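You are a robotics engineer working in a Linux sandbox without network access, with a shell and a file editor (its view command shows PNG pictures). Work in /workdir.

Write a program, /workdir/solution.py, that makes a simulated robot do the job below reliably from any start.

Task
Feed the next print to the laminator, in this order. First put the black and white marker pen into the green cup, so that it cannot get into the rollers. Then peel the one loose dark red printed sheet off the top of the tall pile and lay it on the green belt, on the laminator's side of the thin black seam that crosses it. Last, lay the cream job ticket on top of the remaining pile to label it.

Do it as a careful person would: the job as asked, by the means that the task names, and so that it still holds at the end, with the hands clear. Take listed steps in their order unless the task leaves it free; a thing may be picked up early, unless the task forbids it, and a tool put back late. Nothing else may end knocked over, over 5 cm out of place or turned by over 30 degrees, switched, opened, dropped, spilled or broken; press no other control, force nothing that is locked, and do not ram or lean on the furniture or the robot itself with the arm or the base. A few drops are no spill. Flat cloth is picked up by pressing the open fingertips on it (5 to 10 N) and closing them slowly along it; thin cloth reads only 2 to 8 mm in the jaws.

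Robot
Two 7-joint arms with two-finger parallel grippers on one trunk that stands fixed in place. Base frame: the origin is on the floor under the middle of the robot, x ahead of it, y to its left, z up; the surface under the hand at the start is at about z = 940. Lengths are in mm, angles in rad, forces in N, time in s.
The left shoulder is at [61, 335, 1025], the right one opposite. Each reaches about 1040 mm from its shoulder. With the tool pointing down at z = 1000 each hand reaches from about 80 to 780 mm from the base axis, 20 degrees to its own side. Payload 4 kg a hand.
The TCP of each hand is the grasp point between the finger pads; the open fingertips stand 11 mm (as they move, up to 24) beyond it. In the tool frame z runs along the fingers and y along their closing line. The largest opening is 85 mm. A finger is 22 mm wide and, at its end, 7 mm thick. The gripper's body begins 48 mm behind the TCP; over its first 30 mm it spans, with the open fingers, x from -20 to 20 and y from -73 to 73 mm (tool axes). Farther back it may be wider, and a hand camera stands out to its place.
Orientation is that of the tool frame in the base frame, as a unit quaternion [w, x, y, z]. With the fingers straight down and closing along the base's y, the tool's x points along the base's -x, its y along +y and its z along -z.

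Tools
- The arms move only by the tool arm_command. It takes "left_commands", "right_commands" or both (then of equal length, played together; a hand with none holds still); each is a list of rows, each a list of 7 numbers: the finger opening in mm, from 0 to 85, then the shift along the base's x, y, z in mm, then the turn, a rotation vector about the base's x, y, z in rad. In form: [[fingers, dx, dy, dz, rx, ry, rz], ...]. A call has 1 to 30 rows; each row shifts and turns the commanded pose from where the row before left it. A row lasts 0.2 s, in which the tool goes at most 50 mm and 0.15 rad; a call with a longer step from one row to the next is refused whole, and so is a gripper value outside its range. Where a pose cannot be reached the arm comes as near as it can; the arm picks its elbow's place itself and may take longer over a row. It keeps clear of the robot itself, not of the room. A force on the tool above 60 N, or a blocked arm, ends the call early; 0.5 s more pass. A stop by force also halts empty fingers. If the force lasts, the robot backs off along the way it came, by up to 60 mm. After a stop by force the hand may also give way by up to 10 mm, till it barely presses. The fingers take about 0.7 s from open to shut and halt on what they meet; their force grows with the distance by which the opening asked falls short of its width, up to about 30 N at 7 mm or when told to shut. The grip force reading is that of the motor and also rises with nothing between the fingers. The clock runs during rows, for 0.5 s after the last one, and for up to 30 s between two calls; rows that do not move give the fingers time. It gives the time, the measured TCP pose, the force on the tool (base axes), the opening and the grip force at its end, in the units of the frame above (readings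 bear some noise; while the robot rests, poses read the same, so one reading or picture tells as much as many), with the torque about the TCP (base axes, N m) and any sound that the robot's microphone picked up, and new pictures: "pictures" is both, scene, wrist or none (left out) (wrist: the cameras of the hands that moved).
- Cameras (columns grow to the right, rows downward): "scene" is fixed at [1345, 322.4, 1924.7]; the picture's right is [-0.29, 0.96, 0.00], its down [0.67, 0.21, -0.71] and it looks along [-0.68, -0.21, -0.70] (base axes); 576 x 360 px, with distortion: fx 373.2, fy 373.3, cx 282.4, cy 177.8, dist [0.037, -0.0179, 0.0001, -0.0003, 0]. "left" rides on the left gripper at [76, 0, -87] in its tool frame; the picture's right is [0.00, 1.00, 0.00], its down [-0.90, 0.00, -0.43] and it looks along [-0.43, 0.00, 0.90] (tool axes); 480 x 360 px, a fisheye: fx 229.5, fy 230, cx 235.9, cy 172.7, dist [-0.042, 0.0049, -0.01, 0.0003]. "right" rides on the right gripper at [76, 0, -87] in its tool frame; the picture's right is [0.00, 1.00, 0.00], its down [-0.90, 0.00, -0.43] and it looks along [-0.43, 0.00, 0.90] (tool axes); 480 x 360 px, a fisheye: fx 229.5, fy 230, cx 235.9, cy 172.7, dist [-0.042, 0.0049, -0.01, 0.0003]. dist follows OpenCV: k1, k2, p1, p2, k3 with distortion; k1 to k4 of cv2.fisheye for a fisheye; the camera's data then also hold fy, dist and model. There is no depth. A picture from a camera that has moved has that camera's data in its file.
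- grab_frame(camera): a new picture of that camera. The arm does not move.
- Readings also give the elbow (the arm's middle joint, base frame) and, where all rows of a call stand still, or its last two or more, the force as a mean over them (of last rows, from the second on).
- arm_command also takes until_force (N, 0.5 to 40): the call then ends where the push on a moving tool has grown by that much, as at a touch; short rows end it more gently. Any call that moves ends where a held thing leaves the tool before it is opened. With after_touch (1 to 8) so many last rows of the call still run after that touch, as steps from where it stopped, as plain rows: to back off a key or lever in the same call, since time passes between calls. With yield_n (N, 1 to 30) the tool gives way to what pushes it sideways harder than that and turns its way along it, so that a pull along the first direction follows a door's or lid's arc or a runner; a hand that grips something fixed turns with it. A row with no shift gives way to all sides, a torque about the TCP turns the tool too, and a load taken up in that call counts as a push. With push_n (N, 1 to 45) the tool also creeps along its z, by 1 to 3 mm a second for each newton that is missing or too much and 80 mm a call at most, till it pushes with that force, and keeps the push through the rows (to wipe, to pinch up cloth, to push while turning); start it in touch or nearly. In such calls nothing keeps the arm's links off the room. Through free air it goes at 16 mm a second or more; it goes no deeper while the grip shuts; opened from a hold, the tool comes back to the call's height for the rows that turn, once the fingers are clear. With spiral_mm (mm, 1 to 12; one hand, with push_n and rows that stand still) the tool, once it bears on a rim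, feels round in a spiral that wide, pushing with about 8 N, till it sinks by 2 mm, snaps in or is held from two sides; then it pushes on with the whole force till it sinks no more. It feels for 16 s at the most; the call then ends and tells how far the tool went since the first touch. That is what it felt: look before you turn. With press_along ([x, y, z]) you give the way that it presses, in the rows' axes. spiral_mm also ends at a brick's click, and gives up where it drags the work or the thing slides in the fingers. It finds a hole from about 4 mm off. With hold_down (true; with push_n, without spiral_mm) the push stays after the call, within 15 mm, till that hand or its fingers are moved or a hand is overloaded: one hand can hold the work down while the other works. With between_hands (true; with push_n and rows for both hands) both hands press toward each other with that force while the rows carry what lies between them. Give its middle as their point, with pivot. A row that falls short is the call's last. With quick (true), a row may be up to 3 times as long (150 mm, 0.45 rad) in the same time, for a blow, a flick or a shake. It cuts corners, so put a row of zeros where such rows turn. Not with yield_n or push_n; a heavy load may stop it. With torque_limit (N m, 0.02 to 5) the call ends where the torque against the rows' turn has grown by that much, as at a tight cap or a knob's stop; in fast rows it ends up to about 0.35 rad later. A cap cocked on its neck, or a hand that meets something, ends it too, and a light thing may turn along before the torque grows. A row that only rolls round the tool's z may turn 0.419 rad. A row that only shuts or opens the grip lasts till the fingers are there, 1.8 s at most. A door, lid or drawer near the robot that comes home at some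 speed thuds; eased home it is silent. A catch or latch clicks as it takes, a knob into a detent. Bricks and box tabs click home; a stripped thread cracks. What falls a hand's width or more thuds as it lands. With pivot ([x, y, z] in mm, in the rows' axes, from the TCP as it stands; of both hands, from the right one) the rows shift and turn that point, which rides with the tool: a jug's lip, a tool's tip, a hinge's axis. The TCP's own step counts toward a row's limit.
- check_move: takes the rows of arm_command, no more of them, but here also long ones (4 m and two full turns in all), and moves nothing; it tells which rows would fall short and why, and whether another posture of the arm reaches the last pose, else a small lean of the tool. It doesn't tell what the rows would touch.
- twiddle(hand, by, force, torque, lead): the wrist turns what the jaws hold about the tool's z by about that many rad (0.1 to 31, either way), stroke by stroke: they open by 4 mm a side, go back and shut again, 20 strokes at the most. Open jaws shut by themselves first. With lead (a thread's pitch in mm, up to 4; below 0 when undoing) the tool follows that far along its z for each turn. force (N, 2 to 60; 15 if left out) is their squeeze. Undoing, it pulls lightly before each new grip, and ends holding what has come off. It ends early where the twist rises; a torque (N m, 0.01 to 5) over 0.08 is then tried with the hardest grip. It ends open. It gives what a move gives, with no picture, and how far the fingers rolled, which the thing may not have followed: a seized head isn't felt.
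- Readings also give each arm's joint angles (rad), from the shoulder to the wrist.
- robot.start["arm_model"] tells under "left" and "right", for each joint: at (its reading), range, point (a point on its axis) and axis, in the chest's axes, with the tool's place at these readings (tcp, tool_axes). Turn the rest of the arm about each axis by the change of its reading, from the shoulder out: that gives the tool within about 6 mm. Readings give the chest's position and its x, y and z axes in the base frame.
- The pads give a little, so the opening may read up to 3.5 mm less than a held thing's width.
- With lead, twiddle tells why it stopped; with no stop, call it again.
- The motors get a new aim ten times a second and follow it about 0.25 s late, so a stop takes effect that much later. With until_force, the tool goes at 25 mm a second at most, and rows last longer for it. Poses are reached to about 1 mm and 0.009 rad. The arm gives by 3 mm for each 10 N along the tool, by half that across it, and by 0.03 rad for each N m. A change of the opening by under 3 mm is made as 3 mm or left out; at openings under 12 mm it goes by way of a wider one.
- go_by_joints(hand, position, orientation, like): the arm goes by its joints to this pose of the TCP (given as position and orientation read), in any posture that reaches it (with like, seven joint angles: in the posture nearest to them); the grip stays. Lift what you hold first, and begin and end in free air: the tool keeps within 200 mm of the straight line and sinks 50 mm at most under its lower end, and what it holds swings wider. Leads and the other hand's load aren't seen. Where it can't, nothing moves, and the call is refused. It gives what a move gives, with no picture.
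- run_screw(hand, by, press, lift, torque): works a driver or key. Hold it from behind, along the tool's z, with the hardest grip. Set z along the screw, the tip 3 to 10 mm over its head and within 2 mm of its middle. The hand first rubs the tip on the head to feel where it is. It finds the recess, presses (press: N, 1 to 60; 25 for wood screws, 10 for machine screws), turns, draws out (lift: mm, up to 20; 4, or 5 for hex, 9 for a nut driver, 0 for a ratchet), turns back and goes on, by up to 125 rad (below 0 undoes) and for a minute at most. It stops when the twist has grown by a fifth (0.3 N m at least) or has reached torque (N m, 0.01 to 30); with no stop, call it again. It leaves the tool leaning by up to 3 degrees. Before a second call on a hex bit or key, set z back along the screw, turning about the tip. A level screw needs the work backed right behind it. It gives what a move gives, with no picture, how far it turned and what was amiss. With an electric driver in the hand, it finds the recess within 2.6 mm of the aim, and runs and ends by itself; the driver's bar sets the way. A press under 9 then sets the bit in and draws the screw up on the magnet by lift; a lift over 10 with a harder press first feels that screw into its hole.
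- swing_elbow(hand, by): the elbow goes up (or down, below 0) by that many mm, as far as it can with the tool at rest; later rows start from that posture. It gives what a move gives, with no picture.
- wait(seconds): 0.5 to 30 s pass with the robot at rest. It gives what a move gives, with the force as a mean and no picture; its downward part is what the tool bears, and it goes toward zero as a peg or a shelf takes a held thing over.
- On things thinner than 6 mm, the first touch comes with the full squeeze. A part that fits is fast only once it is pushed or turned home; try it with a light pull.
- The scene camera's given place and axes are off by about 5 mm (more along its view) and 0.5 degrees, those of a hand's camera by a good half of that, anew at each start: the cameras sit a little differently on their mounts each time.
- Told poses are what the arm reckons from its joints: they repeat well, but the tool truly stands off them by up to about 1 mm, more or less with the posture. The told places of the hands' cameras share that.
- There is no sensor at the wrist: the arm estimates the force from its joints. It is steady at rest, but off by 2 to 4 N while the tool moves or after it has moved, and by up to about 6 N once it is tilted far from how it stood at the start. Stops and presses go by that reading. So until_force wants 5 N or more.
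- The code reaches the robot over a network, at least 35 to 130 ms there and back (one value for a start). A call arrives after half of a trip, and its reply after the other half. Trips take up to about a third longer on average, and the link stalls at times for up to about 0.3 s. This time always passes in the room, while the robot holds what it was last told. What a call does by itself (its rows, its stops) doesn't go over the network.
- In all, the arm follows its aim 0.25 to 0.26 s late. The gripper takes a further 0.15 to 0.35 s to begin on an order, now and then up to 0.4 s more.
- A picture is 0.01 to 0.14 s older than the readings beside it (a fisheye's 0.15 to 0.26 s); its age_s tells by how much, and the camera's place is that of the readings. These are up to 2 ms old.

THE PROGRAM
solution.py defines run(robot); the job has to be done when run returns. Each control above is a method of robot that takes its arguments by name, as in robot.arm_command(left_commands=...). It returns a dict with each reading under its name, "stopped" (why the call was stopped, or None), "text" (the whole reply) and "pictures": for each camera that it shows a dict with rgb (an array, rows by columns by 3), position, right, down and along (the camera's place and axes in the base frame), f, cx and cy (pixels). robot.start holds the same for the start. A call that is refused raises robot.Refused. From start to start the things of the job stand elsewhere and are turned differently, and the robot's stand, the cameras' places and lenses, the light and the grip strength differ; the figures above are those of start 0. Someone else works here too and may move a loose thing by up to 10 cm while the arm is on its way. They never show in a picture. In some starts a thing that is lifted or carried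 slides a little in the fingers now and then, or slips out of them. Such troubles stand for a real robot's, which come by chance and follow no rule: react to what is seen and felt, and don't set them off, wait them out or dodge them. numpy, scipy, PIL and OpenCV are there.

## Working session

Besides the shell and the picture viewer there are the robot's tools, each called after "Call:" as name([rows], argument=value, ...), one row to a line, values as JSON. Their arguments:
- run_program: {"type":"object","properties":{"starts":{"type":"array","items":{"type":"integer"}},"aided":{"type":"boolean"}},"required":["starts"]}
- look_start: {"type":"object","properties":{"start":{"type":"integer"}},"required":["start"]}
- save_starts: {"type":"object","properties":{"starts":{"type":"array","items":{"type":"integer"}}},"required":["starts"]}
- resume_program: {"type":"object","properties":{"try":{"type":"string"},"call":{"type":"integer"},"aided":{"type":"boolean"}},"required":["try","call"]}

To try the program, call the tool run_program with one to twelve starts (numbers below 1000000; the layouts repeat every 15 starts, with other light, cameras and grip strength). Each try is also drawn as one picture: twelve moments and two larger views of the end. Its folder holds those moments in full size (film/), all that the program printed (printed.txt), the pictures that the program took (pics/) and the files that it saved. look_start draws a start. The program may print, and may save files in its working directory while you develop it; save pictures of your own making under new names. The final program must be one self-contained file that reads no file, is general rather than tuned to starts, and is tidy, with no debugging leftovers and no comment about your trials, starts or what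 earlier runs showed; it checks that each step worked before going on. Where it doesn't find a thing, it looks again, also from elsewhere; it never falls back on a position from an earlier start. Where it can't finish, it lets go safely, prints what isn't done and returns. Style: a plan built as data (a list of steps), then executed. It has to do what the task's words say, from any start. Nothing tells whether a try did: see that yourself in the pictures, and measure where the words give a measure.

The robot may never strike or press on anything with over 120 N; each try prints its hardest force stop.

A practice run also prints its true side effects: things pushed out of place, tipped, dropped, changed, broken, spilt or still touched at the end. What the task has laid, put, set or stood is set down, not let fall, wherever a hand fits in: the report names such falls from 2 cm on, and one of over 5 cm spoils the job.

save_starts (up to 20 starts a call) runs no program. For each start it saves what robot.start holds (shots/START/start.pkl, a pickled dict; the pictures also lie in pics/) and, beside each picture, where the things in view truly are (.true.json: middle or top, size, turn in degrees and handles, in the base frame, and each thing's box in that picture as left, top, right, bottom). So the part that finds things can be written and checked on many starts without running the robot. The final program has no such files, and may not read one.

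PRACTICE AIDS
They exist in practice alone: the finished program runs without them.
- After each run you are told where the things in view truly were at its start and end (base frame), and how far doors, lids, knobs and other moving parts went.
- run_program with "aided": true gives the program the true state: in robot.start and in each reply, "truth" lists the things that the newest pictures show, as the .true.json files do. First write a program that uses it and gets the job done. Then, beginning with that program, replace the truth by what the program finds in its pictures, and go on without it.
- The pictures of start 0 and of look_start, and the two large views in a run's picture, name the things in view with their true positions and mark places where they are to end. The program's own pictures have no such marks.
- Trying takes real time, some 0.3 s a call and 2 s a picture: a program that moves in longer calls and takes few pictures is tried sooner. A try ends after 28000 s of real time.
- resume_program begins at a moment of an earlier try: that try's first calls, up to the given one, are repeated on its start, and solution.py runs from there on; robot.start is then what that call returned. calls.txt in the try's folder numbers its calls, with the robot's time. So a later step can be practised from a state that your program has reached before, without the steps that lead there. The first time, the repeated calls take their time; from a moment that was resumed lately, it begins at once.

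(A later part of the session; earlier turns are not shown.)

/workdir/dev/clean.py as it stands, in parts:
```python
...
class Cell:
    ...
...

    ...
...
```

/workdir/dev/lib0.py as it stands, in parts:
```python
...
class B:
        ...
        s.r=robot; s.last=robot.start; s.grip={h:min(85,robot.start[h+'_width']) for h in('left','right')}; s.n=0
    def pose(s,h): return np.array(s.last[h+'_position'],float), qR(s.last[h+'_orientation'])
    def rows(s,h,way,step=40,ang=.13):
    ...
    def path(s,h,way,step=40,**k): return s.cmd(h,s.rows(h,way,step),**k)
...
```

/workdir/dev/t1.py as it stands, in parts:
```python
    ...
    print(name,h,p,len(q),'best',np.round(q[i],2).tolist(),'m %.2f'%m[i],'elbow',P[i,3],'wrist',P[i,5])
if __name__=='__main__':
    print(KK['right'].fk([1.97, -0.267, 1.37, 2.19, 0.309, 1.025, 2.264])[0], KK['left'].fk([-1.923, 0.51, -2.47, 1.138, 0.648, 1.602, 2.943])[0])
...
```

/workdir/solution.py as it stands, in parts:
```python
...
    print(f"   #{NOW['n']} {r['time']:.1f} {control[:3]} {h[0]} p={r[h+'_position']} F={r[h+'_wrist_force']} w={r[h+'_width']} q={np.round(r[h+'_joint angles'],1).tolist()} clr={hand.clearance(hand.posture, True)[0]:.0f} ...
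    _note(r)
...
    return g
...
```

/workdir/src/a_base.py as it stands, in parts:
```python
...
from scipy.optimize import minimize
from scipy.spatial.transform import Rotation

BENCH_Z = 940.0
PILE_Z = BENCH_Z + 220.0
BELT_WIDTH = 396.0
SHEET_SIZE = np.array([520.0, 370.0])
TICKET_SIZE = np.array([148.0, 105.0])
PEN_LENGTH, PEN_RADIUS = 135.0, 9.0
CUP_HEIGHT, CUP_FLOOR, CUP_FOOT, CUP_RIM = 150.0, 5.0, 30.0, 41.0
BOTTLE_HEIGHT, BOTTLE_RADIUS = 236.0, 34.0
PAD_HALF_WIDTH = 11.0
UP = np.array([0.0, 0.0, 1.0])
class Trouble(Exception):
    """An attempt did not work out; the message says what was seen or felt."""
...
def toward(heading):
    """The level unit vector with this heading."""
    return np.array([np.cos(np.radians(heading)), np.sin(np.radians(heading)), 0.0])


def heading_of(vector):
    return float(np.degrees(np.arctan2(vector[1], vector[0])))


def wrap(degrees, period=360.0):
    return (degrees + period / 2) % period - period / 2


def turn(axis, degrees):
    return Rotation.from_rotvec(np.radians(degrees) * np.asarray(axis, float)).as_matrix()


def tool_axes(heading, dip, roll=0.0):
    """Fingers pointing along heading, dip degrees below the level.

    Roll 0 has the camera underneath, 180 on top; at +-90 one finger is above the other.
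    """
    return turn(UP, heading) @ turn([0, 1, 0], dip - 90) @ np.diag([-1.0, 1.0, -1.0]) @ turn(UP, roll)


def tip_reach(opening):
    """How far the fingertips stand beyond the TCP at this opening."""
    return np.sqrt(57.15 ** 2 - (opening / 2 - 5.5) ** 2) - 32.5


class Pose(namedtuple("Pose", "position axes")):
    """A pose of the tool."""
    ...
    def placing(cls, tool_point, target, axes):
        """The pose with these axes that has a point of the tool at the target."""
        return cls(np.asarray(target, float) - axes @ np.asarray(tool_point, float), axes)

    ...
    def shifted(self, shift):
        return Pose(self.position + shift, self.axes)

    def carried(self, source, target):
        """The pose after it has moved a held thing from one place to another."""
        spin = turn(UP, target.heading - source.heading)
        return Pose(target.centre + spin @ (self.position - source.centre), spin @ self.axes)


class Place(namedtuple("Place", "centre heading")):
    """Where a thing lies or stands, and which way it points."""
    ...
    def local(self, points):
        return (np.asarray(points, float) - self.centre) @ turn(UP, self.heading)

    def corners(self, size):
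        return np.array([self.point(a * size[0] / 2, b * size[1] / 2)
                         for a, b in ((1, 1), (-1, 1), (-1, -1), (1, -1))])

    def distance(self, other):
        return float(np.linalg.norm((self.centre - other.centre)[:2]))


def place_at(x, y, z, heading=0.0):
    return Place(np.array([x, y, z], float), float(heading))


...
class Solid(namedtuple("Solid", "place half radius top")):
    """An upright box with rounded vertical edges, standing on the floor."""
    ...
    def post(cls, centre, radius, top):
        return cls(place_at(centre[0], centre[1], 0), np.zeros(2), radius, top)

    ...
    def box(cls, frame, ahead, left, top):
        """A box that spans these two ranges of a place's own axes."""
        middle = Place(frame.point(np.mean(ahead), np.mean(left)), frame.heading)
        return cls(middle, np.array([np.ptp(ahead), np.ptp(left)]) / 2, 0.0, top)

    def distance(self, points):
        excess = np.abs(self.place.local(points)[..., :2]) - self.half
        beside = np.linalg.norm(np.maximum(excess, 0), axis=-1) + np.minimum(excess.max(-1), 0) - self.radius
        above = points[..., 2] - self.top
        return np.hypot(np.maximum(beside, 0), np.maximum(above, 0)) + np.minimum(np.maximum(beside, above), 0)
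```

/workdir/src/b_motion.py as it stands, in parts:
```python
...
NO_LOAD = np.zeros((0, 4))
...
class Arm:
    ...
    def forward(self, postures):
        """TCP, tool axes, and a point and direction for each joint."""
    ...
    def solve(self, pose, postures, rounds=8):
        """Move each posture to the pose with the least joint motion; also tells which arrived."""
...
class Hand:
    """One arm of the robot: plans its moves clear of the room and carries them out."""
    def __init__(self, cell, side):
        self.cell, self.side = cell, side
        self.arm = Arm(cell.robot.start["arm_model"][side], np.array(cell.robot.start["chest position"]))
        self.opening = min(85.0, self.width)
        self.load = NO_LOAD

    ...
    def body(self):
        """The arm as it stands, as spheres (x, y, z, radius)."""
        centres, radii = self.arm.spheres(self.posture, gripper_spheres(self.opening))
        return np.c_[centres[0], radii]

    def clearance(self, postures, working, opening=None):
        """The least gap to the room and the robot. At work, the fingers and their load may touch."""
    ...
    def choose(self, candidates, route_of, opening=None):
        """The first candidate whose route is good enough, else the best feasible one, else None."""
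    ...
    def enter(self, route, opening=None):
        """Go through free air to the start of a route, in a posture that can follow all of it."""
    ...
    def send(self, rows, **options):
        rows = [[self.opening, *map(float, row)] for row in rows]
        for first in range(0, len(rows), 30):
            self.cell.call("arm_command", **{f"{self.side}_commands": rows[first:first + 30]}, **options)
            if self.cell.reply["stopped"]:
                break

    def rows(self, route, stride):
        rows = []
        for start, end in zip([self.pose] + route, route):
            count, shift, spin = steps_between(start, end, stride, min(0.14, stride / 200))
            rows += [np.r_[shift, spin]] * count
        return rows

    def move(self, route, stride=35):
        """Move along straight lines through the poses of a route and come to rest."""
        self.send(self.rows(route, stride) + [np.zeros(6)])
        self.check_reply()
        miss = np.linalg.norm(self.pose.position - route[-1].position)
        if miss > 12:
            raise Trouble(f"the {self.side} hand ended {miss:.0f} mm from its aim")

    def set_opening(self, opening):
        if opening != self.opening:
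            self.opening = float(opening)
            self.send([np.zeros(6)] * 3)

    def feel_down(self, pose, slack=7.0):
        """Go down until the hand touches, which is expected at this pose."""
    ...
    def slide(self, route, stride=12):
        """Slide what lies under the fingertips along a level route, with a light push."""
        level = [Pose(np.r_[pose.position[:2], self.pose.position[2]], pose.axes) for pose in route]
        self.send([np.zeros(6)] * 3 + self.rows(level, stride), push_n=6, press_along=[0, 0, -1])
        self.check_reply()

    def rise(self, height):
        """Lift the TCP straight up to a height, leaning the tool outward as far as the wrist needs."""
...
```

```bash
cd /workdir; ls -la src; cat > src/c_vision.py <<'E'
# ---------------------------------------------------------------- vision

class View:
    def __init__(self, picture, bodies):
        self.picture, self.bodies = picture, bodies


E
cat > src/d_steps.py <<'E'
# ---------------------------------------------------------------- the cell

TRAVEL_Z = 1270.0
HAND_CAMERA = np.array([76.0, 0.0, -87.0])
CLEAR_SIGHT = np.array([-0.21, 0.0, 0.98])
PARKED = {"left": Pose(np.array([300.0, 450.0, 1320.0]), tool_axes(10, 70)),
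          "right": Pose(np.array([290.0, -330.0, 1300.0]), tool_axes(0, 75))}
OVERVIEWS = [("left", Pose(np.array([350.0, 200.0, 1330.0]), tool_axes(0, 70))),
             ("left", PARKED["left"]),
             ("right", PARKED["right"]),
             ("right", Pose(np.array([420.0, -130.0, 1330.0]), tool_axes(0, 62)))]


class Cell:
    """The robot's link, its two hands, and what is known of the bench."""

    def __init__(self, robot):
        self.robot, self.reply = robot, robot.start
        self.left, self.right = self.hands = Hand(self, "left"), Hand(self, "right")
        self.solids = {"mast": Solid.post([0, 0], 28, 1800)}
        self.belt = self.pile = self.cup = self.pen = self.sheet = self.ticket = None
        self.bench_edge = None

    def call(self, control, **arguments):
        try:
            self.reply = getattr(self.robot, control)(**arguments)
        except self.robot.Refused as refusal:
            raise Trouble(f"{control} was refused: {refusal}") from refusal

    def view(self, picture):
        return View(picture, np.concatenate([hand.body() for hand in self.hands]))

    def look(self, hand):
        hand.send([np.zeros(6)], pictures="wrist")
        return self.view(self.reply["pictures"][hand.side])

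    def look_from_scene(self):
        return self.view(self.robot.grab_frame(camera="scene")["pictures"]["scene"])

    def look_at(self, hand, point, distance, steepest=35.0):
        """A view of a point from about this far, at most this many degrees off the vertical."""
        outward = hand.outward(point)
        axes = [tool_axes(outward + swing, dip, roll) for swing in (0, -40, 40)
                for dip in (90, 75, 60, 45) for roll in (0, 90, -90, 180)]
        axes = [a for a in axes if -(a @ CLEAR_SIGHT)[2] > np.cos(np.radians(steepest))]
        axes.sort(key=lambda a: Rotation.from_matrix(a @ hand.pose.axes.T).magnitude())
        poses = [Pose.placing(HAND_CAMERA + distance * CLEAR_SIGHT, point, a) for a in axes]
        pose = hand.choose(poses, lambda pose: [pose])
        if pose is None:
            raise Trouble(f"the {hand.side} hand has no place to look from")
        hand.enter([pose])
        return self.look(hand)

    def park(self, hand):
        if np.linalg.norm(hand.pose.position - PARKED[hand.side].position) > 20:
            hand.enter([PARKED[hand.side]])

    def search(self, name, finder, views, spots):
        """What the finder sees in the views, else in further views of the spots and of the scene."""
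        found = finder(views) if views else None
        for hand, point in spots:
            if found is None:
                views = views + [self.look_at(hand, point, 400, 50)]
                found = finder(views[-1:]) or finder(views)
        found = found or finder(views + [self.look_from_scene()])
        if found is None:
            raise Trouble(f"the {name} is not to be seen")
        return found

    def belt_spots(self):
        return [(self.right, self.belt.point(*spot)) for spot in ((200, 200), (350, 50), (50, 50), (350, 330))]

    def note_cup(self, cup):
        self.cup = cup
        self.solids["cup"] = Solid.post(cup.centre, CUP_RIM, BENCH_Z + CUP_HEIGHT)

    def drag(self, hand, thing, stops, spots, opening, relocate):
        """Slide a flat thing under two fingertips through a series of places.

        The fingertips press on one of the spots, given in the thing's own axes. Just
        before they do, relocate(view) has to confirm that the thing is still there.
        """
        def route(candidate):
            spot, swing, dip, roll = candidate
            target = thing.point(*spot)
            press = touching(target, tool_axes(hand.outward(target) + swing, dip, roll), opening)
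            slides = [press.carried(thing, stop) for stop in stops]
            return [press.shifted(70 * UP), press] + slides + [slides[-1].shifted(70 * UP)]

        choice = hand.choose(itertools.product(spots, (0, 40, -40), (90, 75, 60), (0, 180)), route, opening)
        if choice is None:
            raise Trouble(f"the {hand.side} hand cannot slide it from there")
        hand.enter(route(choice), opening)
        seen = relocate(self.look(hand))
        if seen is None or seen.distance(thing) > 25 or abs(wrap(seen.heading - thing.heading, 180)) > 15:
            raise Trouble("it no longer lies where it was seen")
        thing = Place(seen.centre, thing.heading + wrap(seen.heading - thing.heading, 180))
        _, press, *slides, above = route(choice)
        hand.feel_down(press)
        hand.slide(slides)
        hand.move([above])


def touching(target, axes, opening):
    """The pose with these axes whose fingertips' lowest edge is at the target."""
    side = 0.0 if abs(axes[2, 0]) < 0.05 else -np.sign(axes[2, 0])
    return Pose.placing([side * PAD_HALF_WIDTH, 0, tip_reach(opening)], target, axes)


def grip(hand, least, most):
    """Shut the fingers, and make sure that something of the right thickness is between them."""
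    hand.set_opening(0)
    if not least <= hand.width <= most:
        raise Trouble(f"the fingers shut to {hand.width:.1f} mm")


# ---------------------------------------------------------------- the survey

def raise_hands(cell):
    for hand in cell.hands:
        hand.rise(TRAVEL_Z)


def map_bench(cell):
    """Find the pile, the belt, the cup and the bottle, and set up the room that the arms avoid."""
    cell.solids["bench"] = Solid.box(place_at(0, 0, 0), (150, 2000), (-2000, 2000), PILE_Z + 20)
    views = []
    for side, pose in OVERVIEWS:
        hand = getattr(cell, side)
        hand.enter([pose])
        views.append(cell.look(hand))

    def spots(hand, *points):
        return [(hand, np.array(point, float)) for point in points]

    left_side = spots(cell.left, (500, 450, PILE_Z), (450, 300, PILE_Z))
    right_side = spots(cell.right, (450, -200, 1100), (550, -400, 1100), (550, 0, 1100))
    cell.pile = cell.sheet = cell.search("pile", lambda v: find_sheet(v, PILE_Z), views, left_side)
    cell.belt = belt = cell.search("belt", lambda v: find_belt(v, cell.pile), views, right_side)
    cell.bench_edge = cell.search("bench's edge", lambda v: find_bench_edge(v, belt), views, right_side)
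    bottle = cell.search("bottle", lambda v: find_bottle(v, belt), views, right_side)
    cell.note_cup(cell.search("cup", lambda v: find_cup(v, belt), views, right_side))
    cell.pen = find_pen(views, cell.pile)
    cell.solids.update(
        bench=Solid.box(cell.bench_edge, (0, 2000), (-2000, 2000), BENCH_Z),
        pile=Solid.box(cell.pile, (-262, 295), (-188, 188), PILE_Z),
        bottle=Solid.post(bottle.centre, BOTTLE_RADIUS, BENCH_Z + BOTTLE_HEIGHT - 45),
        bottle_neck=Solid.post(bottle.centre, 20, BENCH_Z + BOTTLE_HEIGHT),
        small_things=Solid.box(belt, (300, 700), (-900, -50), BENCH_Z + 40),
        spray_and_lever=Solid.box(belt, (480, 700), (-900, -45), BENCH_Z + 275),
        laminator=Solid.box(belt, (640, 1200), (-900, 900), BENCH_Z + 800))


# ---------------------------------------------------------------- the pen

PEN_DIP, PEN_BITE, PEN_OPENING, PEN_LEAN = 40.0, 16.0, 40.0, 11.0


def pen_routes(hand, pen, along, heading, dip, roll):
    """Hover, touch and lift for a grip on the pen, that far along it from its middle."""
    target = pen.point(along, 0, -PEN_RADIUS)
    press = touching(target, tool_axes(heading, dip, roll), PEN_OPENING)
    return [press.shifted(60 * UP), press, press.shifted(70 * UP)]


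def end_grip(cell, pen, sense):
    """The route for a slanting grip on one end, from which the pen can be stood upright."""
    return pen_routes(cell.right, pen, -sense * (PEN_LENGTH / 2 - PEN_BITE),
                      pen.heading + (0 if sense > 0 else 180), PEN_DIP, 180)


def choose_end(cell, pen):
    return cell.right.choose((1, -1), lambda sense: end_grip(cell, pen, sense), PEN_OPENING)


def locate_pen(cell):
    if cell.pen is None:
        cell.pen = cell.search("pen", lambda views: find_pen(views, cell.pile), [], cell.belt_spots())


def pick_pen(cell, hand, route_of):
    """Hover over the pen, look at it closely, and take it."""
    expected, cell.pen = cell.pen, None
    hand.enter(route_of(expected), PEN_OPENING)
    cell.pen = pen = find_pen([cell.look(hand)], cell.pile)
    if pen is None or pen.distance(expected) > 20 or abs(wrap(pen.heading - expected.heading)) > 12:
        raise Trouble("the pen no longer lies where it was seen")
    cell.pen = None
    _, press, lifted = route_of(pen)
    hand.feel_down(press, 5)
    hand.move([hand.pose.shifted(3 * UP)])
    grip(hand, 12, 23)
    along = [pen.point(share * PEN_LENGTH / 2) for share in np.linspace(-1, 1, 7)]
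    hand.load = np.c_[(along - hand.pose.position) @ hand.pose.axes, np.full(7, PEN_RADIUS + 3)]
    hand.move([lifted], 20)
    return pen


def bring_pen_into_reach(cell):
    """Lay the pen down anew if neither of its ends can be taken as it lies."""
    pen = cell.pen
    if choose_end(cell, pen) is not None:
        return
    spot = cell.belt.point(90, 170, PEN_RADIUS)

    def route(hand, candidate, pen):
        swing, dip, roll, skew = candidate
        hover, press, lifted = pen_routes(hand, pen, 0, pen.heading + swing, dip, roll)
        goal = Place(spot, pen.heading + wrap(cell.right.outward(spot) + skew - pen.heading, 180))
        return [hover, press, lifted, lifted.carried(pen, goal), press.carried(pen, goal), lifted.carried(pen, goal)]

    for hand in (cell.right, cell.left):
        candidates = [(swing, dip, roll, skew) for dip in (90, 75, 60, 45) for swing in (0, 180)
                      for roll in (0, 180) for skew in (0, -25)]
        choice = hand.choose(candidates, lambda candidate: route(hand, candidate, pen), PEN_OPENING)
        if choice is not None:
            break
    else:
        raise Trouble("neither hand can reach the pen")
    cell.park(cell.left if hand is cell.right else cell.right)
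    pen = pick_pen(cell, hand, lambda pen: route(hand, choice, pen))
    *_, above, down, away = route(hand, choice, pen)
    hand.move([above], 25)
    hand.feel_down(down.shifted(3 * UP))
    hand.load = NO_LOAD
    hand.set_opening(PEN_OPENING)
    hand.move([away])
    cell.pen = find_pen([cell.look(hand)], cell.pile)
    cell.park(cell.left)
    locate_pen(cell)


def take_pen(cell):
    sense = choose_end(cell, cell.pen)
    if sense is None:
        raise Trouble("neither end of the pen can be taken")
    pick_pen(cell, cell.right, lambda pen: end_grip(cell, pen, sense))


def stand_pen_in_cup(cell):
    hand = cell.right

    def route(heading):
        near, tip = sorted(hand.load[[0, -1], :3], key=np.linalg.norm)
        slant = np.degrees(np.arctan2(*(tip - near)[[0, 2]]))
        axes = tool_axes(heading, 90 - slant + PEN_LEAN)
        cup = Place(cell.cup.centre, heading)
        stops = [cup.point(0, 0, CUP_HEIGHT + 25), cup.point(-4, 0, 60), cup.point(-10, 0, CUP_FLOOR + 7)]
        poses = [Pose.placing(tip, stop, axes) for stop in stops]
        return poses + [poses[-1].shifted(70 * UP)]

    for _ in range(3):
        outward = hand.outward(cell.cup.centre)
        heading = hand.choose([outward + swing for swing in (0, -30, 30, -60, 60, -90, 90, -120, 120)], route, 20)
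        if heading is None:
            raise Trouble("there is no way into the cup")
        hand.enter(route(heading))
        view, expected = cell.look(hand), cell.cup
        cell.note_cup(cell.search("cup", lambda views: find_cup(views, cell.belt), [view], []))
        if cell.cup.distance(expected) < 15:
            break
    else:
        raise Trouble("the cup does not stay in one place")
    above, halfway, bottom, away = route(heading)
    hand.move([above, halfway], 20)
    hand.send(hand.rows([bottom], 5), until_force=5)
    hand.load = NO_LOAD
    hand.set_opening(30)
    hand.move([away], 15)


def pen_is_in_cup(cell):
    view = cell.look_at(cell.right, cell.cup.point(up=CUP_HEIGHT), 230, 20)
    cup = find_cup([view], cell.belt)
    if cup is None:
        return False
    cell.note_cup(cup)
    return cup_holds_pen(view, cup)


# ---------------------------------------------------------------- the papers

PAPER_OPENING = 30.0
SHEET_OVERHANG, TICKET_OVERHANG, EDGE_GAP = 48.0, 44.0, 10.0
# Share of the way to the belt, height above the belt, and slope of the held edge.
PEEL = [(0.0, 260, 20), (0.39, 250, 10), (0.69, 180, 5), (0.84, 140, 25), (0.98, 70, 35), (1.0, 42, 33)]


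def take_by_faces(hand, route):
    """Move the open fingers above and below an overhanging edge, and shut them."""
    hand.enter(route, PAPER_OPENING)
    hand.move(route[1:2], 12)
    grip(hand, 0.6, 6)


def let_paper_go(hand, route):
    hand.load = NO_LOAD
    hand.set_opening(18)
    hand.move(route, 15)


def sheet_goal(cell):
    return Place(cell.belt.point(SHEET_SIZE[0] / 2 + 50, BELT_WIDTH / 2), cell.belt.heading)


def slide_sheet_over_edge(cell):
    """With the left fingertips, slide the top sheet until its side overhangs the belt."""
    goal = Place(cell.pile.point(0, -SHEET_OVERHANG), cell.pile.heading)

    def relocate(view):
        return find_sheet([view], PILE_Z)

    cell.drag(cell.left, cell.sheet, [goal], [(-110, 0), (-160, 0)], 70, relocate)
    cell.park(cell.left)
    cell.sheet = cell.search("sheet", lambda views: find_sheet(views, PILE_Z), [cell.look(cell.left)], [])
    if cell.sheet.distance(goal) > 15:
        raise Trouble("the sheet did not slide with the fingers")


def peel_sheet_onto_belt(cell):
    hand, sheet, goal = cell.right, cell.sheet, sheet_goal(cell)
    overhang = -cell.pile.local(sheet.centre)[1]
    depth = min(overhang - EDGE_GAP, 38) - tip_reach(0)

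    def route(candidate):
        skew, roll = candidate
        hold = Pose(sheet.point(0, depth - SHEET_SIZE[1] / 2), tool_axes(sheet.heading + 90 + skew, 5, roll))
        end = hold.carried(sheet, goal).shifted(4 * toward(goal.heading + 90))
        poses = [hold.shifted(-55 * hold.axes[:, 2] * [1, 1, 0]), hold]
        for share, height, slope in PEEL:
            position = hold.position + share * (end.position - hold.position)
            axes = turn(toward(goal.heading), -slope) @ turn(UP, share * (goal.heading - sheet.heading)) @ hold.axes
            poses.append(Pose(np.r_[position[:2], BENCH_Z + height], axes))
        back = poses[-1].shifted(-38 * toward(goal.heading + 90) + 22 * UP)
        return poses + [back, back.shifted(60 * UP)]

    choice = hand.choose(itertools.product((0, -15, 15), (-90, 90)), route, PAPER_OPENING)
    if choice is None:
        raise Trouble("there is no way from the pile to the belt")
    poses = route(choice)
    take_by_faces(hand, poses)
    hand.move(poses[2:-2], 15)
    let_paper_go(hand, poses[-2:])


def sheet_is_on_belt(cell):
    goal = sheet_goal(cell)
    sheet = find_sheet([cell.look_at(cell.right, goal.point(-60), 480, 40)], BENCH_Z)
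    return sheet is not None and sheet.distance(goal) < 20


def locate_ticket(cell):
    spots = [(cell.right, cell.bench_edge.point(150, left)) for left in (-100, -350, 150)]
    cell.ticket = cell.search("ticket", lambda views: find_ticket(views, BENCH_Z), [], spots)


def slide_ticket_over_edge(cell):
    """Slide the ticket to the free stretch of the bench's edge beside the right arm."""
    hand, edge = cell.right, cell.bench_edge
    ticket = Place(cell.ticket.centre, edge.heading + wrap(cell.ticket.heading - edge.heading, 180))
    left = edge.local(hand.arm.shoulder)[1] - 240
    goal = Place(edge.point(TICKET_SIZE[0] / 2 - TICKET_OVERHANG, left), edge.heading)
    stops = [Place(edge.point(115, left + 80), edge.heading), goal]
    cell.drag(hand, ticket, stops, [(22, 0)], 45, lambda view: find_ticket([view], BENCH_Z))
    seen = cell.search("ticket", lambda views: find_ticket(views, BENCH_Z), [cell.look(hand)], [(hand, goal.centre)])
    cell.ticket = Place(seen.centre, edge.heading + wrap(seen.heading - edge.heading, 180))
    if seen.distance(goal) > 15:
        raise Trouble("the ticket did not slide with the fingers")


def take_ticket(cell):
    hand, ticket, edge = cell.right, cell.ticket, cell.bench_edge
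    across = edge.local(ticket.point(-TICKET_SIZE[0] / 2))[1]

    def route(candidate):
        skew, roll = candidate
        hold = Pose.placing([0, 0, tip_reach(0)], edge.point(-EDGE_GAP - 0.2 * skew, across),
                            tool_axes(edge.heading + skew, 8, roll))
        lifted = Pose(hold.position + 70 * toward(edge.heading) + 110 * UP, tool_axes(edge.heading + skew, 35, roll))
        return [hold.shifted(-55 * hold.axes[:, 2] * [1, 1, 0]), hold, lifted]

    choice = hand.choose(itertools.product((15, 30, 0), (90, -90)), route, PAPER_OPENING)
    if choice is None:
        raise Trouble("there is no way to the ticket's edge")
    poses = route(choice)
    take_by_faces(hand, poses)
    points = [ticket.point(ahead, left) for ahead in (-40, 10, 55) for left in (-30, 30)]
    hand.load = np.c_[(points - hand.pose.position) @ hand.pose.axes, np.full(6, 30)]
    hand.move(poses[2:], 15)


def lay_ticket_on_pile(cell):
    hand = cell.right
    roll = 90 * np.sign(hand.pose.axes[2, 1] / tool_axes(0, 0, 90)[2, 1])

    def route(candidate):
        spot, swing = candidate
        target = cell.pile.point(*spot, 27)
        heading = hand.outward(target) + swing
        down = Pose(target, tool_axes(heading, 35, roll))
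        back = down.shifted(-42 * toward(heading) + 8 * UP)
        return [down.shifted(125 * UP - 40 * toward(heading)), down, back, back.shifted(60 * UP)]

    choice = hand.choose(itertools.product(((-50, -70), (-90, -90), (-130, -110)), (0, -15)), route, 18)
    if choice is None:
        raise Trouble("there is no way to the top of the pile")
    poses = route(choice)
    hand.enter(poses)
    hand.move(poses[1:2], 12)
    let_paper_go(hand, poses[2:])


def ticket_is_on_pile(cell):
    cell.park(cell.right)
    ticket = find_ticket([cell.look(cell.left)], PILE_Z)
    return ticket is not None and np.all(np.abs(cell.pile.local(ticket.corners(TICKET_SIZE))[:, :2]) < SHEET_SIZE / 2)


# ---------------------------------------------------------------- the plan

Step = namedtuple("Step", "aim actions check attempts")

PLAN = [
    Step("survey the bench", [raise_hands, map_bench], lambda cell: True, 2),
    Step("put the marker pen into the cup",
         [locate_pen, bring_pen_into_reach, take_pen, stand_pen_in_cup], pen_is_in_cup, 4),
    Step("lay the printed sheet on the belt", [slide_sheet_over_edge, peel_sheet_onto_belt], sheet_is_on_belt, 1),
    Step("lay the job ticket on the pile",
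         [locate_ticket, slide_ticket_over_edge, take_ticket, lay_ticket_on_pile], ticket_is_on_pile, 2),
]


def carry_out(cell, step):
    for _ in range(step.attempts):
        try:
            for action in step.actions:
                action(cell)
            if step.check(cell):
                return True
            raise Trouble("the check afterwards failed")
        except Trouble as trouble:
            print(f"{step.aim}: {trouble}")
    return False


def run(robot):
    cell = Cell(robot)
    for index, step in enumerate(PLAN):
        if not carry_out(cell, step):
            print("Not done:", "; ".join(rest.aim for rest in PLAN[index:]))
            return
        print("Done:", step.aim)
E
cat > dev/devlog.py <<'E'


# ======== development wrapper (not part of the final program)
import pickle, time as _time, os, sys
np.set_printoptions(precision=1, suppress=True, linewidth=170)
TRUTH = {}
LOG = []
NOW = {}
def _note(reply):
    for t in reply.get('truth', []) or []:
        n = t['name']
        if n in ('marker pen', 'green plastic cup', 'job ticket', 'printed sheet', 'water bottle') and (n not in TRUTH or np.abs(np.subtract(t['centre'], TRUTH[n]['centre'])).max() > 1.5):
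            print('      truth', n, t['centre'], t.get('yaw', ''), t.get('tilt', ''), t.get('top_z', ''), t.get('lies_open', ''))
        TRUTH[n] = t
_call = Cell.call
def _traced(self, control, **a):
    _call(self, control, **a)
    r = self.reply; h = a.get('hand') or ('left' if 'left_commands' in a else 'right')
    NOW['n'] = NOW.get('n', 0) + 1
    opts = {k: v for k, v in a.items() if k in ('until_force', 'push_n', 'pictures')}
    extra = [l[:150] for l in r['text'].split('\n') if not l.startswith(('left_', 'right_', 'time', 'chest')) and 'joints allow' not in l and 'as was asked' not in l]
    dev = ' like%.2f' % np.abs(np.subtract(a['like'], r[h + '_joint angles'])).max() if 'like' in a else ''
    hand = getattr(self, h)
    print(f"   #{NOW['n']} {r['time']:.1f} {control[:3]} {h[0]} p={r[h+'_position']} F={r[h+'_wrist_force']} w={r[h+'_width']} q={np.round(r[h+'_joint angles'],1).tolist()} clr={hand.clearance(hand.posture, True)[0]:.0f}{dev} {opts or ''} {'STOP' if r['stopped'] else ''} {extra or ''}")
    _note(r)
Cell.call = _traced
_view = Cell.view
VIEWS = []
def _logged_view(self, picture):
    v = _view(self, picture); v.index = len(VIEWS)
    VIEWS.append(dict(picture=picture, bodies=v.bodies, truth=dict(TRUTH), action=NOW.get('action'), poses={h.side: tuple(h.pose) for h in self.hands}, loads={h.side: h.load for h in self.hands}, openings={h.side: h.opening for h in self.hands}))
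    return v
Cell.view = _logged_view
def _P(t, dz=None):
    if 'own_corners' in t:
        c = np.array(t['own_corners']); e = c[1] - c[0], c[2] - c[1]
        return Place(c.mean(0), wrap(heading_of(max(e, key=np.linalg.norm)), 180))
    return Place(np.array(t['centre']), t.get('yaw', 0))
def _at(p, z): return Place(np.r_[p.centre[:2], z], p.heading)
def _belt():
    t = TRUTH['feed belt']['top']; return place_at(t[0] - 312, t[1] - 198, BENCH_Z)
def _flat(n, z): return _at(_P(TRUTH[n]), z) if abs(TRUTH[n]['centre'][2] - z) < 15 else None
STUBS = dict(
    find_sheet=lambda v, z, *a, **k: _flat('printed sheet', z), find_ticket=lambda v, z, *a, **k: _flat('job ticket', z),
    find_belt=lambda *a: _belt(), find_bench_edge=lambda *a: Place(_belt().point(-248), 0.0),
    find_bottle=lambda *a: _at(_P(TRUTH['water bottle']), BENCH_Z), find_cup=lambda *a, **k: _at(_P(TRUTH['green plastic cup']), BENCH_Z),
    find_pen=lambda *a, **k: _flat('marker pen', BENCH_Z + PEN_RADIUS),
    cup_holds_pen=lambda *a: _P(TRUTH['marker pen']).distance(_P(TRUTH['green plastic cup'])) < 30)
def _wrap(name):
    real = globals().get(name)
    def f(views, *a, **k):
        t0 = _time.time(); out = (real or STUBS[name])(views, *a, **k)
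        idx = [v.index for v in (views if isinstance(views, list) else [views])]
        LOG.append((name, idx, [(x.centre, x.heading) if isinstance(x, Place) else x for x in a], k))
        err = ''
        if real and TRUTH and name in STUBS and isinstance(out, Place):
            try:
                s = STUBS[name](views, *a, **k); err = f'ERR {(out.centre - s.centre)[:2]} {wrap(out.heading - s.heading, 180):.1f}'
            except Exception: err = 'ERR no truth'
        print('   ', name, idx, (out.centre, round(float(out.heading), 1)) if isinstance(out, Place) else out, err, '%.1fs' % (_time.time() - t0))
        return out
    globals()[name] = f
for _n in set(STUBS) | {n for n in list(globals()) if n.startswith('find_')}: _wrap(_n)
def _act(f):
    def g(cell):
        NOW['action'] = f.__name__; print(f.__name__); return f(cell)
    return g
PLAN = [s._replace(actions=[_act(a) for a in s.actions], check=_act(s.check)) for s in PLAN]
_run = run
def run(robot):
    _note(robot.start); t0 = _time.time()
    try: _run(robot)
    finally:
        if not getattr(robot, 'fake', False): pickle.dump((VIEWS, LOG), open('log.pkl', 'wb'))
        print('wall %.0f cpu %.0f' % (_time.time() - t0, _time.process_time()))
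E
cat > build.sh <<'E'
#!/bin/bash
# build.sh dev|final [extra]
cd /workdir
cat src/a_base.py src/b_motion.py src/c_vision.py src/d_steps.py > dev/clean.py
if [ "$1" = final ]; then cp dev/clean.py solution.py; else cat dev/clean.py dev/devlog.py $2 > solution.py; fi
python3 -m py_compile solution.py && rm -rf __pycache__
E
chmod +x build.sh; cat > dev/fake.py <<'E'
"""Kinematic stand-in for the robot, to check reach and clearance of the plans offline."""
import sys, pickle, json, copy, io, contextlib, numpy as np
sys.path.insert(0,'/workdir/dev')
def load(stub=True):
    src=open('/workdir/dev/clean.py').read()
    src+="\nfor _n in [n for n in globals() if n.startswith('find_') or n in('cup_holds_pen',)]: del globals()[_n]\nclass View:\n    def __init__(s,p,b): s.picture,s.bodies=p,b\n"
    g={'__name__':'sol'}; exec(src+open('/workdir/dev/devlog.py').read(),g); return g
class Fake:
    fake=True
    class Refused(Exception): pass
    def __init__(s,g,start,pen=None,cup=None,ticket=None):
        s.g=g; d=pickle.load(open(f'/workdir/shots/{start}/start.pkl','rb')); s.start=d; s.t=0
        s.T={t['name']:t for c in('left','right','scene') for t in json.load(open(f'/workdir/shots/{start}/pics/000_{c}.true.json'))['things']}
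        if pen: s.T['marker pen'].update(centre=[pen[0],pen[1],949.],yaw=pen[2])
        if cup: s.T['green plastic cup'].update(centre=[cup[0],cup[1],1015.])
        if ticket:
            c=np.array(s.T['job ticket']['own_corners']); m=c.mean(0); c=(c-m)@g['turn']([0,0,1],ticket[2]).T+m+[ticket[0],ticket[1],0]
            s.T['job ticket'].update(own_corners=c.tolist(),centre=c.mean(0).tolist())
        d['truth']=copy.deepcopy(list(s.T.values()))
        s.arm={h:g['Arm'](d['arm_model'][h],np.array(d['chest position'])) for h in('left','right')}
        s.q={h:np.array(d[h+'_joint angles']) for h in s.arm}; s.w={h:85. for h in s.arm}; s.held=None
    def pose(s,h):
        p,R=s.arm[h].forward(s.q[h])[:2]; return p[0],R[0]
    def reply(s,stopped=None):
        r={'stopped':stopped,'text':'','time':s.t,'truth':copy.deepcopy(list(s.T.values())),'pictures':{'left':None,'right':None,'scene':None}}
        for h in s.arm:
            p,R=s.pose(h); r[h+'_position']=p.round(1).tolist(); r[h+'_orientation']=np.roll(s.g['Rotation'].from_matrix(R).as_quat(),1).tolist()
            r[h+'_joint angles']=s.q[h].tolist(); r[h+'_width']=s.w[h]; r[h+'_wrist_force']=0
        return r
    def pts(s,n):
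        t=s.T[n]
        if 'own_corners' in t: return np.array(t['own_corners'])
        return np.array(t['centre'])+np.outer([-1,1],s.g['toward'](t['yaw']))*67
    def put(s,n,P):
        t=s.T[n]; t['centre']=P.mean(0).round(1).tolist()
        if 'own_corners' in t: t['own_corners']=P.tolist()
        else: t['yaw']=round(s.g['heading_of'](P[1]-P[0]))
    def nearest(s,p):
        if np.linalg.norm(p-s.T['marker pen']['centre'])<90 and p[2]<1000: return 'marker pen'
        return 'job ticket' if np.linalg.norm(p-s.T['job ticket']['centre'])<130 else 'printed sheet'
    def grab_frame(s,camera): return s.reply()
    def go_by_joints(s,hand,position,orientation,like):
        s.t+=.5+np.abs(s.q[hand]-like).max()/.36; s.q[hand]=np.array(like); return s.reply()
    def arm_command(s,left_commands=None,right_commands=None,until_force=None,push_n=None,**k):
        g=s.g; h='left' if left_commands else 'right'; rows=left_commands or right_commands; p,R=s.pose(h); stop=None
        if push_n: n=s.nearest(p); rel=(s.pts(n)-p)@R
        for r in rows:
            assert np.linalg.norm(r[1:4])<=50 and np.linalg.norm(r[4:])<=.15
            if r[0]==0 and s.w[h]>20:
                n_=s.nearest(p); s.held=(h,n_,(s.pts(n_)-p)@R,p.copy(),R.copy()); s.w[h]=17. if n_=='marker pen' else 1.6
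            elif r[0]>0:
                if s.held and s.held[0]==h:
                    _,n_,rel_,p0,R0=s.held; P=p+rel_@R.T; s.held=None
                    if n_!='marker pen':
                        a=g['heading_of'](R[:,2])-g['heading_of'](R0[:,2]); P=p+rel_@(g['turn']([0,0,1],a)@R0).T; P[:,2]=1161 if p[2]>1100 else 940
                    s.put(n_,P)
                s.w[h]=r[0]
            p=p+r[1:4]; R=g['Rotation'].from_rotvec(r[4:]).as_matrix()@R; s.t+=.2
            q,ok=s.arm[h].solve(g['Pose'](p,R),s.q[h],20); s.q[h]=q[0]
            if until_force:
                low=(p+R@[0,0,g['tip_reach'](s.w[h])])[2]-11*abs(R[2,0])
                if low<(1160 if p[2]>1150 else 940)+(3 if s.held else 0): stop='force'; break
        if push_n: s.put(n,p+rel@R.T)
        s.t+=.5; return s.reply(stop)
def attempt(start,verbose=False,**k):
    g=load(); f=Fake(g,start,**k); out=io.StringIO()
    with contextlib.redirect_stdout(out): g['run'](f)
    o=out.getvalue()
    if verbose: print(o)
    import re
    clr=min(int(x) for x in re.findall(r'clr=(-?\d+)',o))
    return f"start {start} {k or ''} t={f.t:.0f} minclr={clr} joints={o.count(' go_ ')} "+' | '.join(l for l in o.split('\n') if ': ' in l and not l.startswith((' ','Done')) or l.startswith('wall'))
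if __name__=='__main__':
    for a in sys.argv[1:]: print(attempt(int(a),len(sys.argv)==2),flush=True)
E
./build.sh dev; OMP_NUM_THREADS=1 python3 dev/fake.py 0 | cut -c1-170 | grep -v "w=.*pictures"
```

```text
total 32
drwxr-xr-x 2 agent agent  4096 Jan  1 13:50 .
drwxr-xr-x 8 agent agent  4096 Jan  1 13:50 ..
-rw-r--r-- 1 agent agent  4783 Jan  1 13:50 a_base.py
-rw-r--r-- 1 agent agent 14622 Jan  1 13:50 b_motion.py
      truth marker pen [593.0, -3.0, 949.0] 15.0 0  
      truth green plastic cup [465.0, -203.0, 1015.0] 24.0 0  
      truth printed sheet [576.0, 448.0, 1161.0]   1161.0 1.0
      truth job ticket [300.0, -230.0, 940.0]   940.0 1.0
      truth water bottle [495.0, -335.0, 1056.0] -90.0 0  
raise_hands
   #1 1.7 arm l p=[617.2, 193.8, 1269.7] F=0 w=85.0 q=[-0.0, 0.3, -0.5, 0.9, 0.2, 1.4, 2.8] clr=254   ['']
   #2 3.4 arm r p=[373.6, -335.3, 1270.0] F=0 w=85.0 q=[1.4, -0.5, 0.5, 1.5, 0.7, 1.7, 2.4] clr=189   ['']
map_bench
   #3 5.1 go_ l p=[350.0, 200.0, 1330.0] F=0 w=85.0 q=[-0.3, -0.1, -0.7, 1.0, 0.1, 1.9, 2.7] clr=50 like0.00   ['']
   #5 21.6 go_ l p=[300.0, 450.0, 1320.0] F=0 w=85.0 q=[-0.6, -0.2, 0.0, 1.2, -0.1, 1.8, -2.8] clr=58 like0.00   ['']
   #7 24.1 go_ r p=[290.0, -330.0, 1300.0] F=0 w=85.0 q=[0.9, -0.4, 0.4, 1.3, 0.3, 1.9, 2.8] clr=53 like0.00   ['']
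   #9 28.3 go_ r p=[317.6, -225.9, 1338.6] F=0 w=85.0 q=[-0.1, -0.2, -0.6, 1.2, 0.2, 1.8, 2.7] clr=48 like0.00   ['']
   #10 31.8 go_ r p=[408.5, -171.0, 1331.4] F=0 w=85.0 q=[-1.2, -0.1, -1.6, 1.0, 0.1, 1.7, 2.7] clr=50 like0.00   ['']
   #11 33.3 go_ r p=[420.0, -130.0, 1330.0] F=0 w=85.0 q=[-1.5, -0.1, -2.0, 1.0, 0.1, 1.7, 2.7] clr=48 like0.00   ['']
    find_sheet [0, 1, 2, 3] (array([ 576.,  448., 1160.]), -1.5)  0.0s
    find_belt [0, 1, 2, 3] (array([ 398., -139.,  940.]), 0.0)  0.0s
    find_bench_edge [0, 1, 2, 3] (array([ 150., -139.,  940.]), 0.0)  0.0s
    find_bottle [0, 1, 2, 3] (array([ 495., -335.,  940.]), -90.0)  0.0s
    find_cup [0, 1, 2, 3] (array([ 465., -203.,  940.]), 24.0)  0.0s
    find_pen [0, 1, 2, 3] (array([593.,  -3., 949.]), 15.0)  0.0s
<lambda>
Done: survey the bench
locate_pen
bring_pen_into_reach
take_pen
   #13 35.1 arm r p=[420.0, -130.0, 1330.0] F=0 w=40.0 q=[-1.5, -0.1, -2.0, 1.0, 0.1, 1.7, 2.7] clr=90   ['']
   #14 40.0 arm r p=[533.2, -19.0, 1023.1] F=0 w=40.0 q=[-1.6, -0.5, -2.1, 2.0, -0.9, 0.1, 0.4] clr=57   ['']
    find_pen [4] (array([593.,  -3., 949.]), 15.0)  0.0s
   #16 42.0 arm r p=[533.2, -19.0, 972.1] F=0 w=40.0 q=[-2.0, -0.4, -2.5, 2.1, -0.8, -0.2, 0.4] clr=44   ['']
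   #17 43.1 arm r p=[533.2, -18.9, 961.7] F=0 w=40.0 q=[-2.0, -0.4, -2.6, 2.1, -0.8, -0.2, 0.4] clr=34 {'until_force': 5} STOP ['']
   #18 44.0 arm r p=[533.2, -18.9, 964.7] F=0 w=40.0 q=[-2.0, -0.4, -2.6, 2.1, -0.8, -0.2, 0.4] clr=37   ['']
   #19 45.1 arm r p=[533.2, -18.9, 964.7] F=0 w=17.0 q=[-2.0, -0.4, -2.6, 2.1, -0.8, -0.2, 0.4] clr=37   ['']
   #20 46.6 arm r p=[533.2, -19.0, 1033.0] F=0 w=17.0 q=[-1.5, -0.5, -2.0, 2.0, -0.9, 0.2, 0.5] clr=46   ['']
stand_pen_in_cup
   #21 49.6 go_ r p=[599.3, -140.5, 1356.7] F=0 w=17.0 q=[-1.3, -0.0, -1.9, 1.6, -1.8, -0.6, 0.3] clr=145 like0.00   ['']
   #22 52.6 go_ r p=[471.4, -196.3, 1245.0] F=0 w=17.0 q=[-1.0, 0.5, -1.8, 1.3, -2.7, -1.4, 0.2] clr=127 like0.00   ['']
    find_cup [5] (array([ 465., -203.,  940.]), 24.0)  0.0s
   #24 55.4 arm r p=[468.6, -199.2, 1130.0] F=0 w=17.0 q=[-1.1, 0.5, -1.8, 1.7, -2.7, -1.1, 0.1] clr=46   ['']
   #25 57.9 arm r p=[464.6, -203.6, 1082.0] F=0 w=17.0 q=[-1.1, 0.6, -1.8, 1.8, -2.6, -1.0, 0.1] clr=18 {'until_force': 5}  ['']
   #26 59.0 arm r p=[464.6, -203.6, 1082.0] F=0 w=30.0 q=[-1.1, 0.6, -1.8, 1.8, -2.6, -1.0, 0.1] clr=18   ['']
      truth marker pen [466.9, -200.8, 1018.3] -133 0  
   #27 60.7 arm r p=[464.6, -203.6, 1152.0] F=0 w=30.0 q=[-1.2, 0.5, -1.9, 1.6, -2.7, -1.2, 0.1] clr=50   ['']
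pen_is_in_cup
   #28 61.7 go_ r p=[475.8, -154.4, 1164.2] F=0 w=30.0 q=[-1.0, 0.4, -1.8, 1.6, -2.7, -1.1, 0.2] clr=96 like0.00   ['']
   #29 65.1 go_ r p=[442.6, -163.7, 1223.7] F=0 w=30.0 q=[0.0, 0.2, -0.7, 1.1, -2.8, -1.7, 0.5] clr=133 like0.00   ['']
    find_cup [6] (array([ 465., -203.,  940.]), 24.0)  0.0s
    cup_holds_pen [6] True  0.0s
Done: put the marker pen into the cup
slide_sheet_over_edge
   #31 66.9 arm l p=[300.0, 450.0, 1320.0] F=0 w=70.0 q=[-0.6, -0.2, 0.0, 1.2, -0.1, 1.8, -2.8] clr=149   ['']
   #32 69.5 go_ l p=[393.5, 492.8, 1261.7] F=0 w=70.0 q=[0.1, 0.1, 0.8, 1.2, -0.3, 1.8, -2.7] clr=133 like0.00   ['']
   #33 72.1 go_ l p=[472.2, 452.7, 1248.7] F=0 w=70.0 q=[0.7, 0.3, 1.6, 1.1, -0.5, 1.8, -2.7] clr=121 like0.00   ['']
    find_sheet [7] (array([ 576.,  448., 1160.]), -1.5)  0.0s
   #35 74.1 arm l p=[472.1, 452.7, 1189.8] F=0 w=70.0 q=[0.9, 0.3, 1.7, 1.4, -0.4, 1.6, -2.7] clr=62   ['']
   #36 75.4 arm l p=[472.2, 452.7, 1175.3] F=0 w=70.0 q=[0.9, 0.3, 1.7, 1.4, -0.4, 1.5, -2.7] clr=47 {'until_force': 5} STOP ['']
   #37 77.3 arm l p=[470.7, 404.8, 1175.4] F=0 w=70.0 q=[1.1, 0.3, 1.8, 1.4, -0.4, 1.5, -2.8] clr=47 {'push_n': 6}  ['']
      truth printed sheet [574.7, 400.0, 1160.5]   1161.0 1.0
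   #38 78.6 arm l p=[470.9, 404.7, 1248.7] F=0 w=70.0 q=[0.9, 0.3, 1.7, 1.2, -0.4, 1.7, -2.8] clr=121   ['']
   #39 81.4 go_ l p=[399.4, 475.0, 1255.5] F=0 w=70.0 q=[0.2, 0.1, 0.9, 1.2, -0.3, 1.8, -2.8] clr=127 like0.00   ['']
   #40 84.2 go_ l p=[300.0, 450.0, 1320.0] F=0 w=70.0 q=[-0.6, -0.2, 0.0, 1.2, -0.1, 1.8, -2.8] clr=149 like0.00   ['']
    find_sheet [8] (array([ 574.7,  400. , 1160. ]), -1.5)  0.0s
peel_sheet_onto_belt
lay the printed sheet on the belt: there is no way from the pile to the belt
Not done: lay the printed sheet on the belt; lay the job ticket on the pile
wall 2 cpu 2

start 0  t=85 minclr=18 joints=14 lay the printed sheet on the belt: there is no way from the pile to the belt | Not done: lay the printed sheet on the belt; lay the job 
```

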